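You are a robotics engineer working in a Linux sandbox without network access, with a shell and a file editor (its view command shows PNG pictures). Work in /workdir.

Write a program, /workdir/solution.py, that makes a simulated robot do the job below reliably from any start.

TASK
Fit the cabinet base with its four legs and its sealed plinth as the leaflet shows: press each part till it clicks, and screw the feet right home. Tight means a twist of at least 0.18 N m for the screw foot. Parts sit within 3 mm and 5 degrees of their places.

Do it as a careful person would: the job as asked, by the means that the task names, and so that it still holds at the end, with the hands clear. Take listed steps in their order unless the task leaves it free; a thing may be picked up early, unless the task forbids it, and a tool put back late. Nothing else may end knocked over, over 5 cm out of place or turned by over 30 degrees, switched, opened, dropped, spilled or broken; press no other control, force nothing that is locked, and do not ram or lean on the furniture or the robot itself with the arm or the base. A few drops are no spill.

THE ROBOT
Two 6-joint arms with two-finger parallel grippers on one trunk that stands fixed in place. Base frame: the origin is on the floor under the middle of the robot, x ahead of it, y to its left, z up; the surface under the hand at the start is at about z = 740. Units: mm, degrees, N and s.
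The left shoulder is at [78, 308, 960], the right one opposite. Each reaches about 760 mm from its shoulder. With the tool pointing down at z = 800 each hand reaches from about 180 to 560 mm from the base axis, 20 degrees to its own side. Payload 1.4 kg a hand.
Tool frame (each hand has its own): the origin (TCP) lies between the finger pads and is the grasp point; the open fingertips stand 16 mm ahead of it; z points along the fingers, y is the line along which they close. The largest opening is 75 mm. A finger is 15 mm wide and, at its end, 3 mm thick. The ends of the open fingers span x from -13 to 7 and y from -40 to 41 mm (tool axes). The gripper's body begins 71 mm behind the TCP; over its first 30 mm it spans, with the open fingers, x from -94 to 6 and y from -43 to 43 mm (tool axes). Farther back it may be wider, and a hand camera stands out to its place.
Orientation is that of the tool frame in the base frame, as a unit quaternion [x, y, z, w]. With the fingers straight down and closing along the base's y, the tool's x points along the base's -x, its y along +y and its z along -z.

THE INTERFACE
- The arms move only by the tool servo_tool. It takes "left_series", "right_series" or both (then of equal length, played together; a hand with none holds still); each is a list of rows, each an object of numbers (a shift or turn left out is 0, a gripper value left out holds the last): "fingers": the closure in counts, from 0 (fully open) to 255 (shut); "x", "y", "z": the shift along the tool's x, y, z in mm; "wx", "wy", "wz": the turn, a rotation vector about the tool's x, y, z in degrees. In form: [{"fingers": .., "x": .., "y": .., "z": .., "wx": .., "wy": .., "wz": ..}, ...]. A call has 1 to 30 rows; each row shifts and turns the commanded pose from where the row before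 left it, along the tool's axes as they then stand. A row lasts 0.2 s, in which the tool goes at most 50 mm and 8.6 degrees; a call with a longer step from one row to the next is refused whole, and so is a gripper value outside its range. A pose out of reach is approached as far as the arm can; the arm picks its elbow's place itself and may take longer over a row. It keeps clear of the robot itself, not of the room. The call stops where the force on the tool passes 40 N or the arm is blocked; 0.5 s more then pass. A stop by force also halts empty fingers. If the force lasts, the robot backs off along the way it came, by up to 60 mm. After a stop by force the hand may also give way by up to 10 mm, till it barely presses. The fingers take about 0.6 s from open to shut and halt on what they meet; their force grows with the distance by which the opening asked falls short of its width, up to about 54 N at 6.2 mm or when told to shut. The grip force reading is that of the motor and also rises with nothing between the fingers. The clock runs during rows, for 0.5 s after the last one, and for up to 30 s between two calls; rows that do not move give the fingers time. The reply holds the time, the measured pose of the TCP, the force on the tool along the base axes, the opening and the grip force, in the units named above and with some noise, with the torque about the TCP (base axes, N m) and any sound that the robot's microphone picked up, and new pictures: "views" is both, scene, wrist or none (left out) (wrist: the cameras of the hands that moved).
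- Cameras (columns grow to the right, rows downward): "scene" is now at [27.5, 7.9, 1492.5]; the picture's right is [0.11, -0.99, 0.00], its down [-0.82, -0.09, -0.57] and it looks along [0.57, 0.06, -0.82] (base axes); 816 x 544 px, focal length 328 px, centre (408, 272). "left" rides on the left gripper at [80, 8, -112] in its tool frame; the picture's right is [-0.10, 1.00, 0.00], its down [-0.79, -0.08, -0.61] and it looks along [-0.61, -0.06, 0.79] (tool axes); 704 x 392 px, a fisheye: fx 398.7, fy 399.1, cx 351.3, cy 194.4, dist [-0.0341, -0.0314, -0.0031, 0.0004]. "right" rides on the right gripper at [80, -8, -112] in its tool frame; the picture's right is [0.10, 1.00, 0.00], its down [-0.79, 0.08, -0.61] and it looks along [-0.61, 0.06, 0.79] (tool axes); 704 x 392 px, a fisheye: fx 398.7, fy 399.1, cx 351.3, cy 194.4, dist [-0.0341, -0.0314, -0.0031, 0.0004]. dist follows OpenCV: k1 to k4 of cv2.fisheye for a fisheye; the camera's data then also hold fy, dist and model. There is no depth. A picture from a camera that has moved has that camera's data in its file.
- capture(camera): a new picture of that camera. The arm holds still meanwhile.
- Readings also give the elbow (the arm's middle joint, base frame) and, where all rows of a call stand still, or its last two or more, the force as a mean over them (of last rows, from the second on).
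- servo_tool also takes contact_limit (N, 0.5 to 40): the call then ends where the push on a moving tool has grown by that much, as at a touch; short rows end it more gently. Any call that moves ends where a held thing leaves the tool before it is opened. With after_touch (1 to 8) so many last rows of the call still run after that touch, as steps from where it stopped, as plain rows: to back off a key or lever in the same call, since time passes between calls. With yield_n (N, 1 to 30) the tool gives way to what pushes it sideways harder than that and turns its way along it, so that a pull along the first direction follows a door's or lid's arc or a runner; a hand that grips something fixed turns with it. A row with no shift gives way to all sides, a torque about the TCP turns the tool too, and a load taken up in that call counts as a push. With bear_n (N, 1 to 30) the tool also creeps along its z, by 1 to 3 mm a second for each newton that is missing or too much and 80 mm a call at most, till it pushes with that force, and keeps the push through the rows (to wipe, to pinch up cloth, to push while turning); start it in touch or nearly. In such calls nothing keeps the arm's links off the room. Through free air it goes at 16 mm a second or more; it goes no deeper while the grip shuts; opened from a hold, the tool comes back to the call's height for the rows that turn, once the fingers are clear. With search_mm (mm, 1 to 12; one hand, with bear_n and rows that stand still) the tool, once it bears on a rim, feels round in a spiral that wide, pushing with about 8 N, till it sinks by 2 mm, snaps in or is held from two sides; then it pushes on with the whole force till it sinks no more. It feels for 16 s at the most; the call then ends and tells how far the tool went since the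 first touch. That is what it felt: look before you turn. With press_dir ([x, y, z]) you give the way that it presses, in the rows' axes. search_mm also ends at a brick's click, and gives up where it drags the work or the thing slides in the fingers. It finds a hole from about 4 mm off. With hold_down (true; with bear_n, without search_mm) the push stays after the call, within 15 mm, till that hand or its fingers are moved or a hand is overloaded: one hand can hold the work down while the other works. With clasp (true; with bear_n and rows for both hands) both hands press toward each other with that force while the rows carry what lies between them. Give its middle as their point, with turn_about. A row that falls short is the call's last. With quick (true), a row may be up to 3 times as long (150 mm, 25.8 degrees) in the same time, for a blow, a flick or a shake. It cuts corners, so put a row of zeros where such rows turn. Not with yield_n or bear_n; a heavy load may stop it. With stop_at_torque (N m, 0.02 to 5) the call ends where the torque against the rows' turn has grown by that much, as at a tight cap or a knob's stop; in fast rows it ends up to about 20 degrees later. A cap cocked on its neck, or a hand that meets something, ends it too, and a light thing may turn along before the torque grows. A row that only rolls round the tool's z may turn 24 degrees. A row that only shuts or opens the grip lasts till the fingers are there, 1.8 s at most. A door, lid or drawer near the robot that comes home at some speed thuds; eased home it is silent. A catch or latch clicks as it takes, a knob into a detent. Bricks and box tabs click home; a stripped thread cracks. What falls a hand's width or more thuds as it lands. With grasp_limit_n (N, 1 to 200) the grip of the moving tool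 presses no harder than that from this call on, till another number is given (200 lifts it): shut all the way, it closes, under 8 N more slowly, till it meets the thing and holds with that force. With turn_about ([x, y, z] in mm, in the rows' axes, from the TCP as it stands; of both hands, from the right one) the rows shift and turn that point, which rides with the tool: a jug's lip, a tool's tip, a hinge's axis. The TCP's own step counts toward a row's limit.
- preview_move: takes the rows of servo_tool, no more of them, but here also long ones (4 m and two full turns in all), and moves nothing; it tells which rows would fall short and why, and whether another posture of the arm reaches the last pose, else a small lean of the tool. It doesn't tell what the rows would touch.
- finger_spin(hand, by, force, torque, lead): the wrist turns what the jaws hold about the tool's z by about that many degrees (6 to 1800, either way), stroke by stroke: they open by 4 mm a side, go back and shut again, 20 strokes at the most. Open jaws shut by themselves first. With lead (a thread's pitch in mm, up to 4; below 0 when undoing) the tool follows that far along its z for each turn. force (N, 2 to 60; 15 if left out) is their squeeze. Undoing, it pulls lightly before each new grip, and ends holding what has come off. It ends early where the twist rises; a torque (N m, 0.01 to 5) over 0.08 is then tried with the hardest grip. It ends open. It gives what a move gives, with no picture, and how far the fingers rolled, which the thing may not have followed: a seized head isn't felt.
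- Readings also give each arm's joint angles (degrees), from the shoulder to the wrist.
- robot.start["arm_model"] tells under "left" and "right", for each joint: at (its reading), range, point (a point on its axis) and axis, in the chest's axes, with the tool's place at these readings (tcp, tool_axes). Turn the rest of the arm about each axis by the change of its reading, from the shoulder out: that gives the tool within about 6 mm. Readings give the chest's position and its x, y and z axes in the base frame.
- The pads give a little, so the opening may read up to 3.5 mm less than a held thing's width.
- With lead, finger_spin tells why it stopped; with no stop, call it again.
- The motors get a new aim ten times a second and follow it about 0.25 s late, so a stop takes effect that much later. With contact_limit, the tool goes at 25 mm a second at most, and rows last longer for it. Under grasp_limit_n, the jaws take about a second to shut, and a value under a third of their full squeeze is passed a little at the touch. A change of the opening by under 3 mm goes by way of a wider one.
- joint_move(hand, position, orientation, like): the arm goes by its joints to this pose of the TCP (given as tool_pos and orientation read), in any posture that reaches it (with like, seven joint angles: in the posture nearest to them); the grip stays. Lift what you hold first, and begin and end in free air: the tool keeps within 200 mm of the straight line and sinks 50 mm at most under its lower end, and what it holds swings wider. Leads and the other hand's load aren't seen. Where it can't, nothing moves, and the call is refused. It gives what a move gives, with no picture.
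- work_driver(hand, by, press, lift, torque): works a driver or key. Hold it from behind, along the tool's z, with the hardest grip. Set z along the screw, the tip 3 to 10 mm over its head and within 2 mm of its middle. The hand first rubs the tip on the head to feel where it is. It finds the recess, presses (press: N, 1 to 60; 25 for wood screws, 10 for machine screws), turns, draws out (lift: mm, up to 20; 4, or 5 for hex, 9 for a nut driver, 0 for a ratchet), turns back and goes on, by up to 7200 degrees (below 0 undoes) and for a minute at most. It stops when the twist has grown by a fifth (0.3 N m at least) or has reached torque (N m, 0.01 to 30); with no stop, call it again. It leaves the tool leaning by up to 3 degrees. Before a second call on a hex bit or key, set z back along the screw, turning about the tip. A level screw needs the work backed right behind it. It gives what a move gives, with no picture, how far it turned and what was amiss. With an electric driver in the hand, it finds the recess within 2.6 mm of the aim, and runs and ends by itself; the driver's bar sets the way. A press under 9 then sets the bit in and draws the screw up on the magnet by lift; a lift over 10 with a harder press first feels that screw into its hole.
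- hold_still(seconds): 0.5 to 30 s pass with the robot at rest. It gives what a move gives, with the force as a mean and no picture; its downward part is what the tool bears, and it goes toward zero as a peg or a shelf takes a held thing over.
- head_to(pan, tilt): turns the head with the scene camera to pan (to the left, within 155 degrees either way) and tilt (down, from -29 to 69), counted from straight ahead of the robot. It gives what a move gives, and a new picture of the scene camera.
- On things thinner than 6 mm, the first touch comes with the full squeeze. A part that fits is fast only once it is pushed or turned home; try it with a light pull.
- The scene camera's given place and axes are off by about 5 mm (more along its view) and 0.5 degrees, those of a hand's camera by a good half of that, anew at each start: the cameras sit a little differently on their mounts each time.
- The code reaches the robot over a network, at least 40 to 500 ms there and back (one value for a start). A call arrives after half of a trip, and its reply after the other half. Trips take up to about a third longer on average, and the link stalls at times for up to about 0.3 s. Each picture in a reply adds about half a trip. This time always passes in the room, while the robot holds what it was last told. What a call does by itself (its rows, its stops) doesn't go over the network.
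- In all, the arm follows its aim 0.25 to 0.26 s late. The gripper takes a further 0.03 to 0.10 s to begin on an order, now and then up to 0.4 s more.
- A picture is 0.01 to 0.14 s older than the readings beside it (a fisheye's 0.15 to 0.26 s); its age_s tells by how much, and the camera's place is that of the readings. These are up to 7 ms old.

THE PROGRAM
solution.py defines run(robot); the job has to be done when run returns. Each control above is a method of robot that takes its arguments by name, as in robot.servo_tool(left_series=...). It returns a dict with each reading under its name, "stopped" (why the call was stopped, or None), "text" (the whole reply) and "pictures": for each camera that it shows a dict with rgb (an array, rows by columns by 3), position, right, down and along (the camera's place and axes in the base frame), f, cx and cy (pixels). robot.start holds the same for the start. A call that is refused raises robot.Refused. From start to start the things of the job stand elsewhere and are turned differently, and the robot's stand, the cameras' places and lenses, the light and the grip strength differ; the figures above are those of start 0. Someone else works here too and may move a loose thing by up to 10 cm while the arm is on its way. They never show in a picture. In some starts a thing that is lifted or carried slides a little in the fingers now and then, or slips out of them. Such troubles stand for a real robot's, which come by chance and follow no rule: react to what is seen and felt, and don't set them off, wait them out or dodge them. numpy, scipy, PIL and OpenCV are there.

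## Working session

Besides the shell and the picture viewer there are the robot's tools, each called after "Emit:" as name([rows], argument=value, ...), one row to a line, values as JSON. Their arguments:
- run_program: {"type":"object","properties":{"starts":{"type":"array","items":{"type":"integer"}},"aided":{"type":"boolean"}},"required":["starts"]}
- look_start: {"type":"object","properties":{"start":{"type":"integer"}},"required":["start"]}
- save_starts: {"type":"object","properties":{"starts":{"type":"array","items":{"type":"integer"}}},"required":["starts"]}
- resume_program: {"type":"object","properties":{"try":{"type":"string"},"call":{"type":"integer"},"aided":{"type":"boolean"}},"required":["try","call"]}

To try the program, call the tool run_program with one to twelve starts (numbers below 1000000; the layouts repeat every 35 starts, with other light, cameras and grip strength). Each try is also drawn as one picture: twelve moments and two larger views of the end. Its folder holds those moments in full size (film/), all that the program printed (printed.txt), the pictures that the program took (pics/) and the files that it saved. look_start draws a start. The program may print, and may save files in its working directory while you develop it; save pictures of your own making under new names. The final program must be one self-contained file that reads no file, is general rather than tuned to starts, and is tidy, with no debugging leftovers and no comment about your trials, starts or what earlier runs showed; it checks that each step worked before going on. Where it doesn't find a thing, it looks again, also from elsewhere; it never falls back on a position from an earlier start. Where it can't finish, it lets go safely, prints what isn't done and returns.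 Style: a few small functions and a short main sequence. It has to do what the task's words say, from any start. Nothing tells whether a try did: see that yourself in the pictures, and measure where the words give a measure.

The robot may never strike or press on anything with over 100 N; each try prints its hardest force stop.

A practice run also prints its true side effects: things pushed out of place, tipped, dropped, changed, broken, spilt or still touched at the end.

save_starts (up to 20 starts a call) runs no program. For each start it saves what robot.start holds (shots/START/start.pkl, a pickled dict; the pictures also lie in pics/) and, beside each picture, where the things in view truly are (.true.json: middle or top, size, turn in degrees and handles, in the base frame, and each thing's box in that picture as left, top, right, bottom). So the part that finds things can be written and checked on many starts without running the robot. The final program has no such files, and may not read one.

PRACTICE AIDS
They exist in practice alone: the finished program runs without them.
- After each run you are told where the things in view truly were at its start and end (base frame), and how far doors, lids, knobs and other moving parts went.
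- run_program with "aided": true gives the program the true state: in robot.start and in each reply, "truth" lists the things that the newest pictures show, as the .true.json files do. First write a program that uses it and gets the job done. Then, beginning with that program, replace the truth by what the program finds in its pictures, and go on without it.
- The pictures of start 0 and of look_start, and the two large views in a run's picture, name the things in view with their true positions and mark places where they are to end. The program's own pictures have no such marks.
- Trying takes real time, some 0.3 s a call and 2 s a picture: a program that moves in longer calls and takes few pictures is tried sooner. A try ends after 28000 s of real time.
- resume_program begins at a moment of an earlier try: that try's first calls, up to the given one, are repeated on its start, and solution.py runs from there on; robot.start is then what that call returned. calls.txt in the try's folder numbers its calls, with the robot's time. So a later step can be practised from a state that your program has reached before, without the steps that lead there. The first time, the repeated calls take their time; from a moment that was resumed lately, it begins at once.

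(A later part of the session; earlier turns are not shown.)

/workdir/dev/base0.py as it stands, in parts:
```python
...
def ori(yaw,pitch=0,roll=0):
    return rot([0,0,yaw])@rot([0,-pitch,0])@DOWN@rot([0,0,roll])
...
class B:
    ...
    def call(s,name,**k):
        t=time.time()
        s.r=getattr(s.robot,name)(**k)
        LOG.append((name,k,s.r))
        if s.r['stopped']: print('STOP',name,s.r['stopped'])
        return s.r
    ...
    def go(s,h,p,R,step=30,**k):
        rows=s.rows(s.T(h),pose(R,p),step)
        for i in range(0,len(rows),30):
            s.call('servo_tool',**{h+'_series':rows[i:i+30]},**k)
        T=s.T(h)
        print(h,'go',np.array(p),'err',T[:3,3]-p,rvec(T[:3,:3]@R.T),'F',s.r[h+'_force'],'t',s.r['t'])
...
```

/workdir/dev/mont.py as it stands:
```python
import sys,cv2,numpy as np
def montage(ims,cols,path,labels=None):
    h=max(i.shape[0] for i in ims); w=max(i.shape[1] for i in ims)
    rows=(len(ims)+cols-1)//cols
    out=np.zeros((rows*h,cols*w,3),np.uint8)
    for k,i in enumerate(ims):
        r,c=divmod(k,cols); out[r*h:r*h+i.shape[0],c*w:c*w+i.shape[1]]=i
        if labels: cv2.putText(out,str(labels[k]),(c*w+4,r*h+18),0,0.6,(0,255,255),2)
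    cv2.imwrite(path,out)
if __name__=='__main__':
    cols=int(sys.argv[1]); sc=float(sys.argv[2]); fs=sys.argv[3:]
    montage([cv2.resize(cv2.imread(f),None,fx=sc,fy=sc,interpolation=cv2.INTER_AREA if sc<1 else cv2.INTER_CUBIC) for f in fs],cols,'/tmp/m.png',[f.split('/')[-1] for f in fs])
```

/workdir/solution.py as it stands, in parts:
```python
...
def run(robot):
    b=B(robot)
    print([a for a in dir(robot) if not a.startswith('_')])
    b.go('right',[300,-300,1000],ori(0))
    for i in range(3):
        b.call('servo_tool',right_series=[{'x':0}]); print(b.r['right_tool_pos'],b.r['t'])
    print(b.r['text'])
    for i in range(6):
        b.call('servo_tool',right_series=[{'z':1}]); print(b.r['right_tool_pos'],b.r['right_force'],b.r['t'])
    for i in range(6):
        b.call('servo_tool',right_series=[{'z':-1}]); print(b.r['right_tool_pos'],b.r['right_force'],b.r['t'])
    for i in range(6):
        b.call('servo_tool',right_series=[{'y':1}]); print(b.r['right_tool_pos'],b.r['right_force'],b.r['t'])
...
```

Emit:
run_program(starts=[24], aided=true)

```text
start 24: the program crashed; ended at 21 s after 24 calls; force stops 0; side effects: none; picture: runs/003_start24/film.png
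truly, at the start (base frame, mm): cabinet base panel middle [309.0, -42.0, 749.0], turned -94.0 degrees; plinth clip middle [373.0, 181.0, 773.0], turned -161.0 degrees; plinth clip middle [362.0, -291.0, 773.0], turned -32.0 degrees; plinth board middle [315.0, -480.0, 792.0], turned 171.0 degrees; leg socket middle [531.0, 437.0, 758.0], turned 3.0 degrees; leg tube middle [225.0, 180.0, 786.0], turned -90.0 degrees; screw foot middle [385.0, 265.0, 762.0], turned -90.0 degrees; leg socket middle [220.0, -373.0, 771.0], turned -89.0 degrees; leg tube middle [219.0, -288.0, 786.0], turned -89.0 degrees; screw foot middle [564.0, -354.0, 759.0], turned 91.0 degrees; leg socket middle [337.0, 406.0, 758.0], turned 139.0 degrees; leg tube middle [587.0, 248.0, 779.0], turned 87.0 degrees; screw foot middle [525.0, 68.0, 759.0], turned -154.0 degrees; leg socket middle [300.0, -371.0, 771.0], turned -89.0 degrees; leg tube middle [299.0, -286.0, 786.0], turned -89.0 degrees; screw foot middle [460.0, -368.0, 762.0], turned -89.0 degrees
truly, at the end (base frame, mm): cabinet base panel middle [309.0, -42.0, 749.0], turned -94.0 degrees; plinth clip middle [373.0, 181.0, 773.0], turned -161.0 degrees; plinth clip middle [362.0, -291.0, 773.0], turned -32.0 degrees; plinth board middle [315.0, -480.0, 792.0], turned 171.0 degrees; leg socket middle [531.0, 437.0, 758.0], turned 3.0 degrees; leg tube middle [225.0, 180.0, 786.0], turned -90.0 degrees; screw foot middle [385.0, 265.0, 762.0], turned -90.0 degrees; leg socket middle [220.0, -373.0, 771.0], turned -89.0 degrees; leg tube middle [219.0, -288.0, 786.0], turned -89.0 degrees; screw foot middle [564.0, -354.0, 759.0], turned 91.0 degrees; leg socket middle [337.0, 406.0, 758.0], turned 139.0 degrees; leg tube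 middle [587.0, 248.0, 779.0], turned 87.0 degrees; screw foot middle [525.0, 68.0, 759.0], turned -154.0 degrees; leg socket middle [300.0, -371.0, 771.0], turned -89.0 degrees; leg tube middle [299.0, -286.0, 786.0], turned -89.0 degrees; screw foot middle [460.0, -368.0, 762.0], turned -89.0 degrees
 -298.9, 1000.0] 2.8
[302.7, -298.9, 999.9] 3.6
t: 3.6
left_tool_pos: [301.0, 390.1, 954.4]
left_orientation: [-0.001, 1.0, 0.004, -0.009]
left_force: [-0.2, -0.8, 0.1]
left_mean force: [-0.12, 0.19, -0.06]
left_torque: [0.0, 0.0, 0.01]
left_grip_width: 75.0
left_grasp_force: 0.0
left_joint angles: [-17.1, 6.9, 0.0, 103.3, 70.6, 90.8, -17.0]
left_elbow: [109.2, 315.2, 1222.1]
right_tool_pos: [302.7, -298.9, 999.9]
right_orientation: [0.002, 1.0, 0.003, 0.002]
right_force: [1.2, 0.0, 1.2]
right_mean force: [1.62, 0.41, 0.43]
right_torque: [0.03, 0.0, -0.02]
right_grip_width: 75.0
right_grasp_force: 0.1
right_joint angles: [0.0, 3.1, 0.0, 96.8, 79.9, 89.7, 0.2]
right_elbow: [94.0, -299.8, 1224.0]
right joints allow a turn about the tool's z of: [120.0, -120.0]
chest position: [0.1, -0.1, 960.1]
chest axes: [[1.0, 0.0, 0.0], [0.0, 1.0, 0.0], [0.0, 0.0, 1.0]]
head pan, tilt: [-9.4, 64.7]
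[300.9, -299.3, 998.8] [2.0, 0.1, 1.4] 4.5
[300.8, -299.3, 998.7] [1.4, 0.8, 0.2] 5.3
[300.0, -299.1, 997.5] [2.8, -0.2, 0.7] 6.1
[299.8, -299.4, 996.6] [2.2, 1.1, 0.3] 6.9
[299.9, -299.2, 995.4] [1.2, 0.0, 0.9] 7.8
[300.4, -299.2, 994.9] [1.5, 0.4, 0.6] 8.6
[300.3, -299.2, 995.0] [1.6, 1.2, 1.2] 9.4
[300.3, -299.2, 995.0] [1.1, 0.4, 0.0] 10.2
[300.3, -299.3, 995.0] [0.3, 0.8, -0.1] 11.0
[300.1, -299.3, 995.1] [-1.3, 0.1, -1.8] 11.9
[299.8, -299.3, 995.4] [-1.1, 0.0, -1.5] 12.7
[300.4, -299.1, 996.7] [-0.7, 0.2, -0.5] 13.5
[300.5, -299.1, 996.8] [-1.1, 0.7, -1.7] 14.3
[300.1, -298.4, 997.1] [-0.6, 0.1, -0.8] 15.1
[300.1, -298.2, 997.1] [-0.8, -0.4, -0.3] 15.9
[300.2, -297.6, 996.9] [0.9, -0.4, -0.8] 16.8
[300.2, -297.6, 997.0] [-1.2, -0.5, -1.0] 17.6
[300.2, -294.8, 997.2] [0.9, -0.1, -0.9] 18.4
right go [ 530 -160  960] err [1.  1.1 9.9] [ 0.3 -0.7  0.1] F [1.6, -0.4, 1.3] t 20.8
Traceback (most recent call last):
  File "solution.py", line 53, in run
    b.go('right',[530,y,z],ori(0,50)); b.snap('right')
    ~~~~^^^^^^^^^^^^^^^^^^^^^^^^^^^^^
  File "solution.py", line 30, in go
    rows=s.rows(s.T(h),pose(R,p),step)
                ~~~^^^
  File "solution.py", line 21, in T
    def T(s,h): return pose(Rot.from_quat(s.r[h+'_orientation']).as_matrix(),s.r[h+'_tool_pos'])
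                                          ~~~^^^^^^^^^^^^^^^^^^
KeyError: 'right_orientation'
```

```bash
cd /workdir; ls
```

```text
dev
pics
runs
shots
solution.py
start0
```

```bash
cd /workdir; python3 - <<'E'
s=open('dev/base0.py').read()
s=s.replace("s.r=getattr(s.robot,name)(**k)\n","r=getattr(s.robot,name)(**k); s.r={**s.r,**r}\n").replace("LOG.append((name,k,s.r))","LOG.append((name,k,r))")
old=open('dev/base0.py').read()
open('dev/base0.py','w').write(s)
t=open('solution.py').read().replace(old,s)
t=t.replace("    b.go('right',[300,-300,1000],ori(0))\n","    print(robot.preview_move(right_series=[{'x':-40,'wy':-8}]*3))\n    print(robot.preview_move(right_series=[{'x':-100}]*4))\n    b.go('right',[300,-300,1000],ori(0))\n")
open('solution.py','w').write(t)
E
ls runs/003_start24; cat runs/003_start24/calls.txt | head; head -5 runs/003_start24/printed.txt
```

```text
calls.txt
film
film.png
pics
printed.txt
solution.py
1 1.2 s servo_tool
2 2.0 s servo_tool
3 2.8 s servo_tool
4 3.6 s servo_tool
5 4.5 s servo_tool
6 5.3 s servo_tool
7 6.1 s servo_tool
8 6.9 s servo_tool
9 7.8 s servo_tool
10 8.6 s servo_tool
['Refused', 'start']
right go [ 300 -300 1000] err [2.8 1.2 0. ] [ 0.3 -0.2 -0.2] F [2.3, 1.4, 1.6] t 1.2
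[302.8, -298.9, 1000.0] 2.0
[302.8, -298.9, 1000.0] 2.8
[302.7, -298.9, 999.9] 3.6
```

Emit:
run_program(starts=[24], aided=true)

```text
start 24: the program ran to its end; ended at 87 s after 83 calls; force stops 0; side effects: none; picture: runs/004_start24/film.png
truly, at the start (base frame, mm): cabinet base panel middle [309.0, -42.0, 749.0], turned -94.0 degrees; plinth clip middle [373.0, 181.0, 773.0], turned -161.0 degrees; plinth clip middle [362.0, -291.0, 773.0], turned -32.0 degrees; plinth board middle [315.0, -480.0, 792.0], turned 171.0 degrees; leg socket middle [531.0, 437.0, 758.0], turned 3.0 degrees; leg tube middle [225.0, 180.0, 786.0], turned -90.0 degrees; screw foot middle [385.0, 265.0, 762.0], turned -90.0 degrees; leg socket middle [220.0, -373.0, 771.0], turned -89.0 degrees; leg tube middle [219.0, -288.0, 786.0], turned -89.0 degrees; screw foot middle [564.0, -354.0, 759.0], turned 91.0 degrees; leg socket middle [337.0, 406.0, 758.0], turned 139.0 degrees; leg tube middle [587.0, 248.0, 779.0], turned 87.0 degrees; screw foot middle [525.0, 68.0, 759.0], turned -154.0 degrees; leg socket middle [300.0, -371.0, 771.0], turned -89.0 degrees; leg tube middle [299.0, -286.0, 786.0], turned -89.0 degrees; screw foot middle [460.0, -368.0, 762.0], turned -89.0 degrees
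truly, at the end (base frame, mm): cabinet base panel middle [309.0, -42.0, 749.0], turned -94.0 degrees; plinth clip middle [373.0, 181.0, 773.0], turned -161.0 degrees; plinth clip middle [362.0, -291.0, 773.0], turned -32.0 degrees; plinth board middle [315.0, -480.0, 792.0], turned 171.0 degrees; leg socket middle [531.0, 437.0, 758.0], turned 3.0 degrees; leg tube middle [225.0, 180.0, 786.0], turned -90.0 degrees; screw foot middle [385.0, 265.0, 762.0], turned -90.0 degrees; leg socket middle [220.0, -373.0, 771.0], turned -89.0 degrees; leg tube middle [219.0, -288.0, 786.0], turned -89.0 degrees; screw foot middle [564.0, -354.0, 759.0], turned 91.0 degrees; leg socket middle [337.0, 406.0, 758.0], turned 139.0 degrees; leg tube middle [587.0, 248.0, 779.0], turned 87.0 degrees; screw foot middle [525.0, 68.0, 759.0], turned -154.0 degrees; leg socket middle [300.0, -371.0, 771.0], turned -89.0 degrees; leg tube middle [299.0, -286.0, 786.0], turned -89.0 degrees; screw foot middle [460.0, -368.0, 762.0], turned -89.0 degrees
r [ 5.1 -2.  12.8] [-0.5 -1.   0. ] F [-0.6, 0.8, 0.5] t 80.0
left go [ 400  200 1000] err [-5.  -4.5 -4.2] [ 0.  -0.1 -1.6] F [-1.1, -0.1, -1.0] t 82.6
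left go [ 100  600 1000] err [-6.5 -4.5  0.9] [0.7 0.9 0.3] F [0.7, -1.4, 0.3] t 86.6
taken
[{'name': 'cabinet base panel', 'centre': [309.0, -42.0, 749.0], 'size': [320.0, 280.0, 18.0], 'yaw': -94.0, 'tilt': 0, 'foot_top_z': [740.0, 758.0]}, {'name': 'plinth clip', 'centre': [373.0, 181.0, 773.0], 'size': [40.0, 57.0, 16.0], 'yaw': -161.0, 'tilt': 0, 'foot_top_z': [765.0, 781.0]}, {'name': 'plinth clip', 'centre': [362.0, -291.0, 773.0], 'size': [40.0, 57.0, 16.0], 'yaw': -32.0, 'tilt': 0, 'foot_top_z': [765.0, 781.0]}, {'name': 'plinth board', 'centre': [315.0, -480.0, 792.0], 'size': [320.0, 26.0, 92.0], 'yaw': 171.0, 'tilt': 0, 'foot_top_z': [746.0, 838.0]}, {'name': 'leg socket', 'centre': [531.0, 437.0, 758.0], 'size': [56.0, 56.0, 35.0], 'yaw': 3.0, 'tilt': 10, 'foot_top_z': [735.0, 781.0]}, {'name': 'leg tube', 'centre': [225.0, 180.0, 786.0], 'size': [38.0, 38.0, 78.0], 'yaw': -90.0, 'tilt': 0, 'foot_top_z': [747.0, 825.0]}, {'name': 'screw foot', 'centre': [385.0, 265.0, 762.0], 'size': [52.0, 52.0, 38.0], 'yaw': -90.0, 'tilt': 0, 'foot_top_z': [743.0, 781.0]}, {'name': 'leg socket', 'centre': [220.0, -373.0, 771.0], 'size': [56.0, 56.0, 35.0], 'yaw': -89.0, 'tilt': 0, 'foot_top_z': [754.0, 789.0]}, {'name': 'leg tube', 'centre': [219.0, -288.0, 786.0], 'size': [38.0, 38.0, 78.0], 'yaw': -89.0, 'tilt': 0, 'foot_top_z': [747.0, 825.0]}, {'name': 'screw foot', 'centre': [564.0, -354.0, 759.0], 'size': [52.0, 52.0, 38.0], 'yaw': 91.0, 'tilt': 0, 'foot_top_z': [740.0, 778.0]}, {'name': 'leg socket', 'centre': [337.0, 406.0, 758.0], 'size': [56.0, 56.0, 35.0], 'yaw': 139.0, 'tilt': 10, 'foot_top_z': [734.0, 783.0]}, {'name': 'leg tube', 'centre': [587.0, 248.0, 779.0], 'size': [38.0, 38.0, 78.0], 'yaw': 87.0, 'tilt': 0, 'foot_top_z': [740.0, 818.0]}, {'name': 'screw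 foot', 'centre': [525.0, 68.0, 759.0], 'size': [52.0, 52.0, 38.0], 'yaw': -154.0, 'tilt': 0, 'foot_top_z': [740.0, 778.0]}, {'name': 'leg socket', 'centre': [300.0, -371.0, 771.0], 'size': [56.0, 56.0, 35.0], 'yaw': -89.0, 'tilt': 0, 'foot_top_z': [754.0, 789.0]}, {'name': 'leg tube', 'centre': [299.0, -286.0, 786.0], 'size': [38.0, 38.0, 78.0], 'yaw': -89.0, 'tilt': 0, 'foot_top_z': [747.0, 825.0]}, {'name': 'screw foot', 'centre': [460.0, -368.0, 762.0], 'size': [52.0, 52.0, 38.0], 'yaw': -89.0, 'tilt': 0, 'foot_top_z': [743.0, 781.0]}]
```

```bash
cd /workdir; ls runs/*; cut -c1-600 runs/004*/printed.txt
```

```text
runs/003_start24:
calls.txt
film
film.png
pics
printed.txt
solution.py

runs/004_start24:
calls.txt
film
film.png
log.pkl
pics
printed.txt
solution.py
['Refused', 'start']
{'stopped': None, 'text': 'every row is in reach', 'every row is in reach': '', 'truth': [{'name': 'cabinet base panel', 'centre': [309.0, -42.0, 749.0], 'size': [320.0, 280.0, 18.0], 'yaw': -94.0, 'tilt': 0, 'foot_top_z': [740.0, 758.0]}, {'name': 'plinth clip', 'centre': [373.0, 181.0, 773.0], 'size': [40.0, 57.0, 16.0], 'yaw': -161.0, 'tilt': 0, 'foot_top_z': [765.0, 781.0]}, {'name': 'plinth clip', 'centre': [362.0, -291.0, 773.0], 'size': [40.0, 57.0, 16.0], 'yaw': -32.0, 'tilt': 0, 'foot_top_z': [765.0, 781.0]}, {'name': 'plinth board', 'centre': [315.0, -480.0, 792.0], 'size': [320.0, 2
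{'stopped': None, 'text': 'right hand would fall short: row 2, 3, 4 (row 2: joint 4 at its end (1 is at the shoulder); short by 100.0 mm and 0.0 degrees; no clear posture reaches the last pose from here)', 'right hand would fall short': 'row 2, 3, 4 (row 2: joint 4 at its end (1 is at the shoulder); short by 100.0 mm and 0.0 degrees; no clear posture reaches the last pose from here)', 'truth': [{'name': 'cabinet base panel', 'centre': [309.0, -42.0, 749.0], 'size': [320.0, 280.0, 18.0], 'yaw': -94.0, 'tilt': 0, 'foot_top_z': [740.0, 758.0]}, {'name': 'plinth clip', 'centre': [373.0, 181.0, 773
right go [ 300 -300 1000] err [ 2.9  1.  -0.4] [ 0.3 -0.1 -0.1] F [2.3, 1.6, 2.0] t 1.4
[302.8, -299.1, 999.7] 2.2
[302.7, -299.1, 999.6] 3.0
[302.7, -299.2, 999.6] 3.8
t: 3.8
left_tool_pos: [301.0, 390.1, 954.4]
left_orientation: [-0.001, 1.0, 0.004, -0.009]
left_force: [-0.2, -0.8, 0.1]
left_mean force: [-0.12, 0.19, -0.05]
left_torque: [0.0, 0.0, 0.01]
left_grip_width: 75.0
left_grasp_force: 0.0
left_joint angles: [-17.1, 6.9, 0.0, 103.3, 70.6, 90.8, -17.0]
left_elbow: [109.2, 315.2, 1222.1]
right_tool_pos: [302.7, -299.2, 999.6]
right_orientation: [0.001, 1.0, 0.003, 0.001]
right_force: [1.2, 0.0, 1.2]
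right_mean force: [1.63, 0.48, 0.47]
right_torque: [0.03, 0.01, -0.02]
right_grip_width: 75.0
right_grasp_force: 0.1
right_joint angles: [0.0, 3.1, 0.0, 96.8, 79.9, 89.7, 0.1]
right_elbow: [94.0, -299.8, 1224.0]
right joints allow a turn about the tool's z of: [120.0, -120.0]
chest position: [0.1, -0.1, 960.1]
chest axes: [[1.0, 0.0, 0.0], [0.0, 1.0, 0.0], [0.0, 0.0, 1.0]]
head pan, tilt: [-9.4, 64.7]
[302.7, -299.2, 999.6] [1.5, -0.1, 0.4] 4.7
[301.3, -299.2, 998.7] [1.2, 0.7, -0.1] 5.5
[300.8, -299.3, 997.5] [2.0, -0.4, 0.9] 6.3
[299.7, -299.4, 996.3] [2.2, 0.2, 0.9] 7.1
[300.6, -299.4, 995.8] [1.0, 0.1, 1.0] 7.9
[300.3, -299.6, 995.0] [1.9, 0.3, 0.9] 8.8
[300.2, -299.6, 995.0] [1.6, 1.2, 1.2] 9.6
[300.2, -299.6, 995.0] [1.2, 0.4, 0.0] 10.4
[300.2, -299.6, 995.1] [0.2, 0.6, -0.2] 11.2
[300.1, -299.4, 995.2] [0.4, -0.3, -0.7] 12.0
[299.8, -299.7, 995.4] [-0.4, -0.1, -1.0] 12.8
[300.5, -299.3, 996.5] [-0.5, 0.2, -0.4] 13.7
[300.0, -298.6, 996.6] [-0.5, 0.2, -0.6] 14.5
[300.1, -298.6, 996.6] [0.6, 0.0, -0.6] 15.3
[300.1, -298.2, 996.7] [-0.5, -1.0, -0.8] 16.1
[300.5, -297.8, 996.8] [0.7, -0.8, -1.0] 16.9
[300.5, -296.9, 996.7] [0.2, -0.4, -0.6] 17.7
[300.3, -295.1, 996.8] [1.0, -0.3, -0.8] 18.6
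right go [ 530 -160  960] err [ 0.7  1.9 10.1] [ 0.1 -0.4  0.2] F [-1.8, -0.2, 0.0] t 21.0
right go [530 -60 960] err [-1.7 -2.2 -5.5] [-0.  -0.3  0.4] F [-2.8, -2.8, -1.1] t 22.6
right go [530  30 960] err [ 1.6 -1.3  1.6] [-0.1  0.5 -0. ] F [-3.6, -3.9, -1.5] t 24.2
right go [530  30 880] err [1.1 2.3 5.5] [ 0.4 -0.2 -0.2] F [-1.0, -1.4, 1.6] t 25.6
right go [530 -60 880] err [ -1.9   0.  -13.9] [-1.   0.6 -0.7] F [1.5, 2.3, -0.6] t 27.2
right go [ 530 -160  880] err [ 1.3 -0.2  0.6] [0.4 0.5 0.3] F [3.8, 1.6, -0.1] t 28.8
right go [ 530 -160  830] err [ 2.3  1.6 11.5] [ 0.7 -1.2  0.2] F [-0.2, 0.3, 1.5] t 29.9
right go [530 -60 830] err [-1.1 -2.7 -5. ] [ 0.1 -0.2  0.4] F [-1.8, -1.6, -0.2] t 31.5
right go [530  30 830] err [-0.1 -0.3  0.4] [-0.4  0.1  0.1] F [-3.0, -3.3, -0.3] t 33.1
right go [ 400 -200  950] err [ -0.4   3.4 -10.1] [-0.6  1.  -0.6] F [-2.5, -0.3, -1.8] t 36.0
right go [ 430 -420  860] err [-1.4  0.6  8.2] [ 0.4 -1.1  0.8] F [-4.4, 1.1, 0.0] t 39.0
right go [ 430 -440  880] err [ 1.1  0.3 -0.5] [-0.6 -0.  -0.2] F [-3.5, 1.5, -0.7] t 40.4
right go [ 400 -480  880] err [-0.6 -1.7 -4.1] [ 0.3  0.8 -1. ] F [2.1, -1.7, -0.1] t 43.5
right go [ 430 -480  880] err [-11.7   0.9   2.7] [-0.8 -8.4 -0. ] F [-7.0, 1.9, -0.9] t 44.9
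right go [ 220 -450  880] err [ 2.6  2.5 -1.2] [ 0.4  1.  -0.1] F [2.3, -1.4, 0.2] t 47.1
right go [ 220 -420  880] err [-2.  -4.2  0.4] [-0.8  0.3  1.1] F [1.3, -0.7, 0.2] t 50.3
right go [ 310 -400  950] err [-3.2 -2.1  0. ] [-0.4 -0.9 -0.6] F [-1.3, 0.3, -2.0] t 51.9
right go [ 100 -600 1000] err [1.1 3.8 0.5] [ 0.1  0.4 -0.6] F [0.1, 2.5, -2.7] t 54.7
left go [380 180 830] err [-2.3  1.7  3. ] [-0.1  0.5 -0.1] F [-2.4, 1.3, -0.2] t 57.1
left go [370 180 830] err [ 1.7  1.6 -5. ] [0.6 0.2 0.8] F [2.5, -0.5, -0.3] t 60.5
left go [380 265 820] err [-0.5 -5.2 -1.2] [-0.8  0.1 -1.4] F [-0.7, 0.4, -0.1] t 63.8
left go [337 406 820] err [-1.3  1.3  2.7] [ 0.7 -1.2  0.6] F [-4.0, -1.7, 0.3] t 65.8
left go [265 360 800] err [ 0.1 -0.2  0.3] [-0.2  1.   1. ] F [3.0, 2.0, -1.1] t 67.2
left go [480 390 800] err [ 4.  -1.3  5.9] [ 0.  -1.3 -0.8] F [-6.4, -0.2, -0.6] t 69.7
left go [490 437 810] err [-2.7 -5.3 -8.8] [-0.4  1.2 -0.7] F [2.9, 0.9, -0.3] t 71.7
left go [490 300 900] err [-2.7  4.9 -4.1] [ 0.2 -0.   1.6] F [1.0, 0.4, -0.4] t 73.7
left go [540 250 820] err [-2.4 -1.1 12.6] [ 0.1 -0.1 -1.2] F [-2.6, 0.4, 1.2] t 75.1
left go [587 248 870] err [ 3.7 -3.8 -0.5] [ 0.3 -0.6 -0.4] F [-7.2, 0.5, -0.8] t 76.5
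left go [490  90 870] err [ 4.6  4.2 -6.7] [-0.1  1.1  1.3] F [2.3, -1.4, 0.6] t 78.8
left go [490  90 795] err [ 5.1 -2.  12.8] [-0.5 -1.   0. ] F [-0.6, 0.8, 0.5] t 80.0
left go [ 400  200 1000] err [-5.  -4.5 -4.2] [ 0.  -0.1 -1.6] F [-1.1, -0.1, -1.0] t 82.6
left go [ 100  600 1000] err [-6.5 -4.5  0.9] [0.7 0.9 0.3] F [0.7, -1.4, 0.3] t 86.6
taken
[{'name': 'cabinet base panel', 'centre': [309.0, -42.0, 749.0], 'size': [320.0, 280.0, 18.0], 'yaw': -94.0, 'tilt': 0, 'foot_top_z': [740.0, 758.0]}, {'name': 'plinth clip', 'centre': [373.0, 181.0, 773.0], 'size': [40.0, 57.0, 16.0], 'yaw': -161.0, 'tilt': 0, 'foot_top_z': [765.0, 781.0]}, {'name': 'plinth clip', 'centre': [362.0, -291.0, 773.0], 'size': [40.0, 57.0, 16.0], 'yaw': -32.0, 'tilt': 0, 'foot_top_z': [765.0, 781.0]}, {'name': 'plinth board', 'centre': [315.0, -480.0, 792.0], 'size': [320.0, 26.0, 92.0], 'yaw': 171.0, 'tilt': 0, 'foot_top_z': [746.0, 838.0]}, {'name': 'leg socket'
```

```bash
cd /workdir; ls runs/004*/pics | grep png | tr '\n' ' '; cat > dev/mr.py <<'E'
import sys,cv2
from mont import montage
cols=int(sys.argv[1]); sc=float(sys.argv[2]); fs=sys.argv[3:]
def ld(f):
    i=cv2.imread(f)
    if 'left' in f or 'right' in f: i=i[::-1,::-1]
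    return cv2.resize(i,None,fx=sc,fy=sc,interpolation=cv2.INTER_AREA if sc<1 else cv2.INTER_CUBIC)
montage([ld(f) for f in fs],cols,'/tmp/m.png',[f.split('/')[-1] for f in fs])
E
F=($(ls runs/004*/pics/*.png | grep -v 000_)); python3 dev/mr.py 3 0.9 ${F[@]:0:9}; cp /tmp/m.png /tmp/m0.png;  python3 dev/mr.py 2 1.3 ${F[@]:9:7}; cp /tmp/m.png /tmp/m1.png;  python3 dev/mr.py 2 1.3 ${F[@]:16:6}; cp /tmp/m.png /tmp/m2.png; python3 dev/mr.py 2 1.3 ${F[@]:22:4}
```

```text
000_left.png 000_right.png 000_scene.png 029_right.png 032_right.png 034_right.png 036_right.png 038_right.png 041_right.png 043_right.png 045_right.png 047_right.png 051_right.png 053_right.png 056_right.png 058_right.png 060_right.png 063_right.png 065_right.png 069_left.png 071_left.png 074_left.png 076_left.png 078_left.png 081_left.png 083_left.png 087_left.png 089_left.png 092_left.png 097_scene.png 
```

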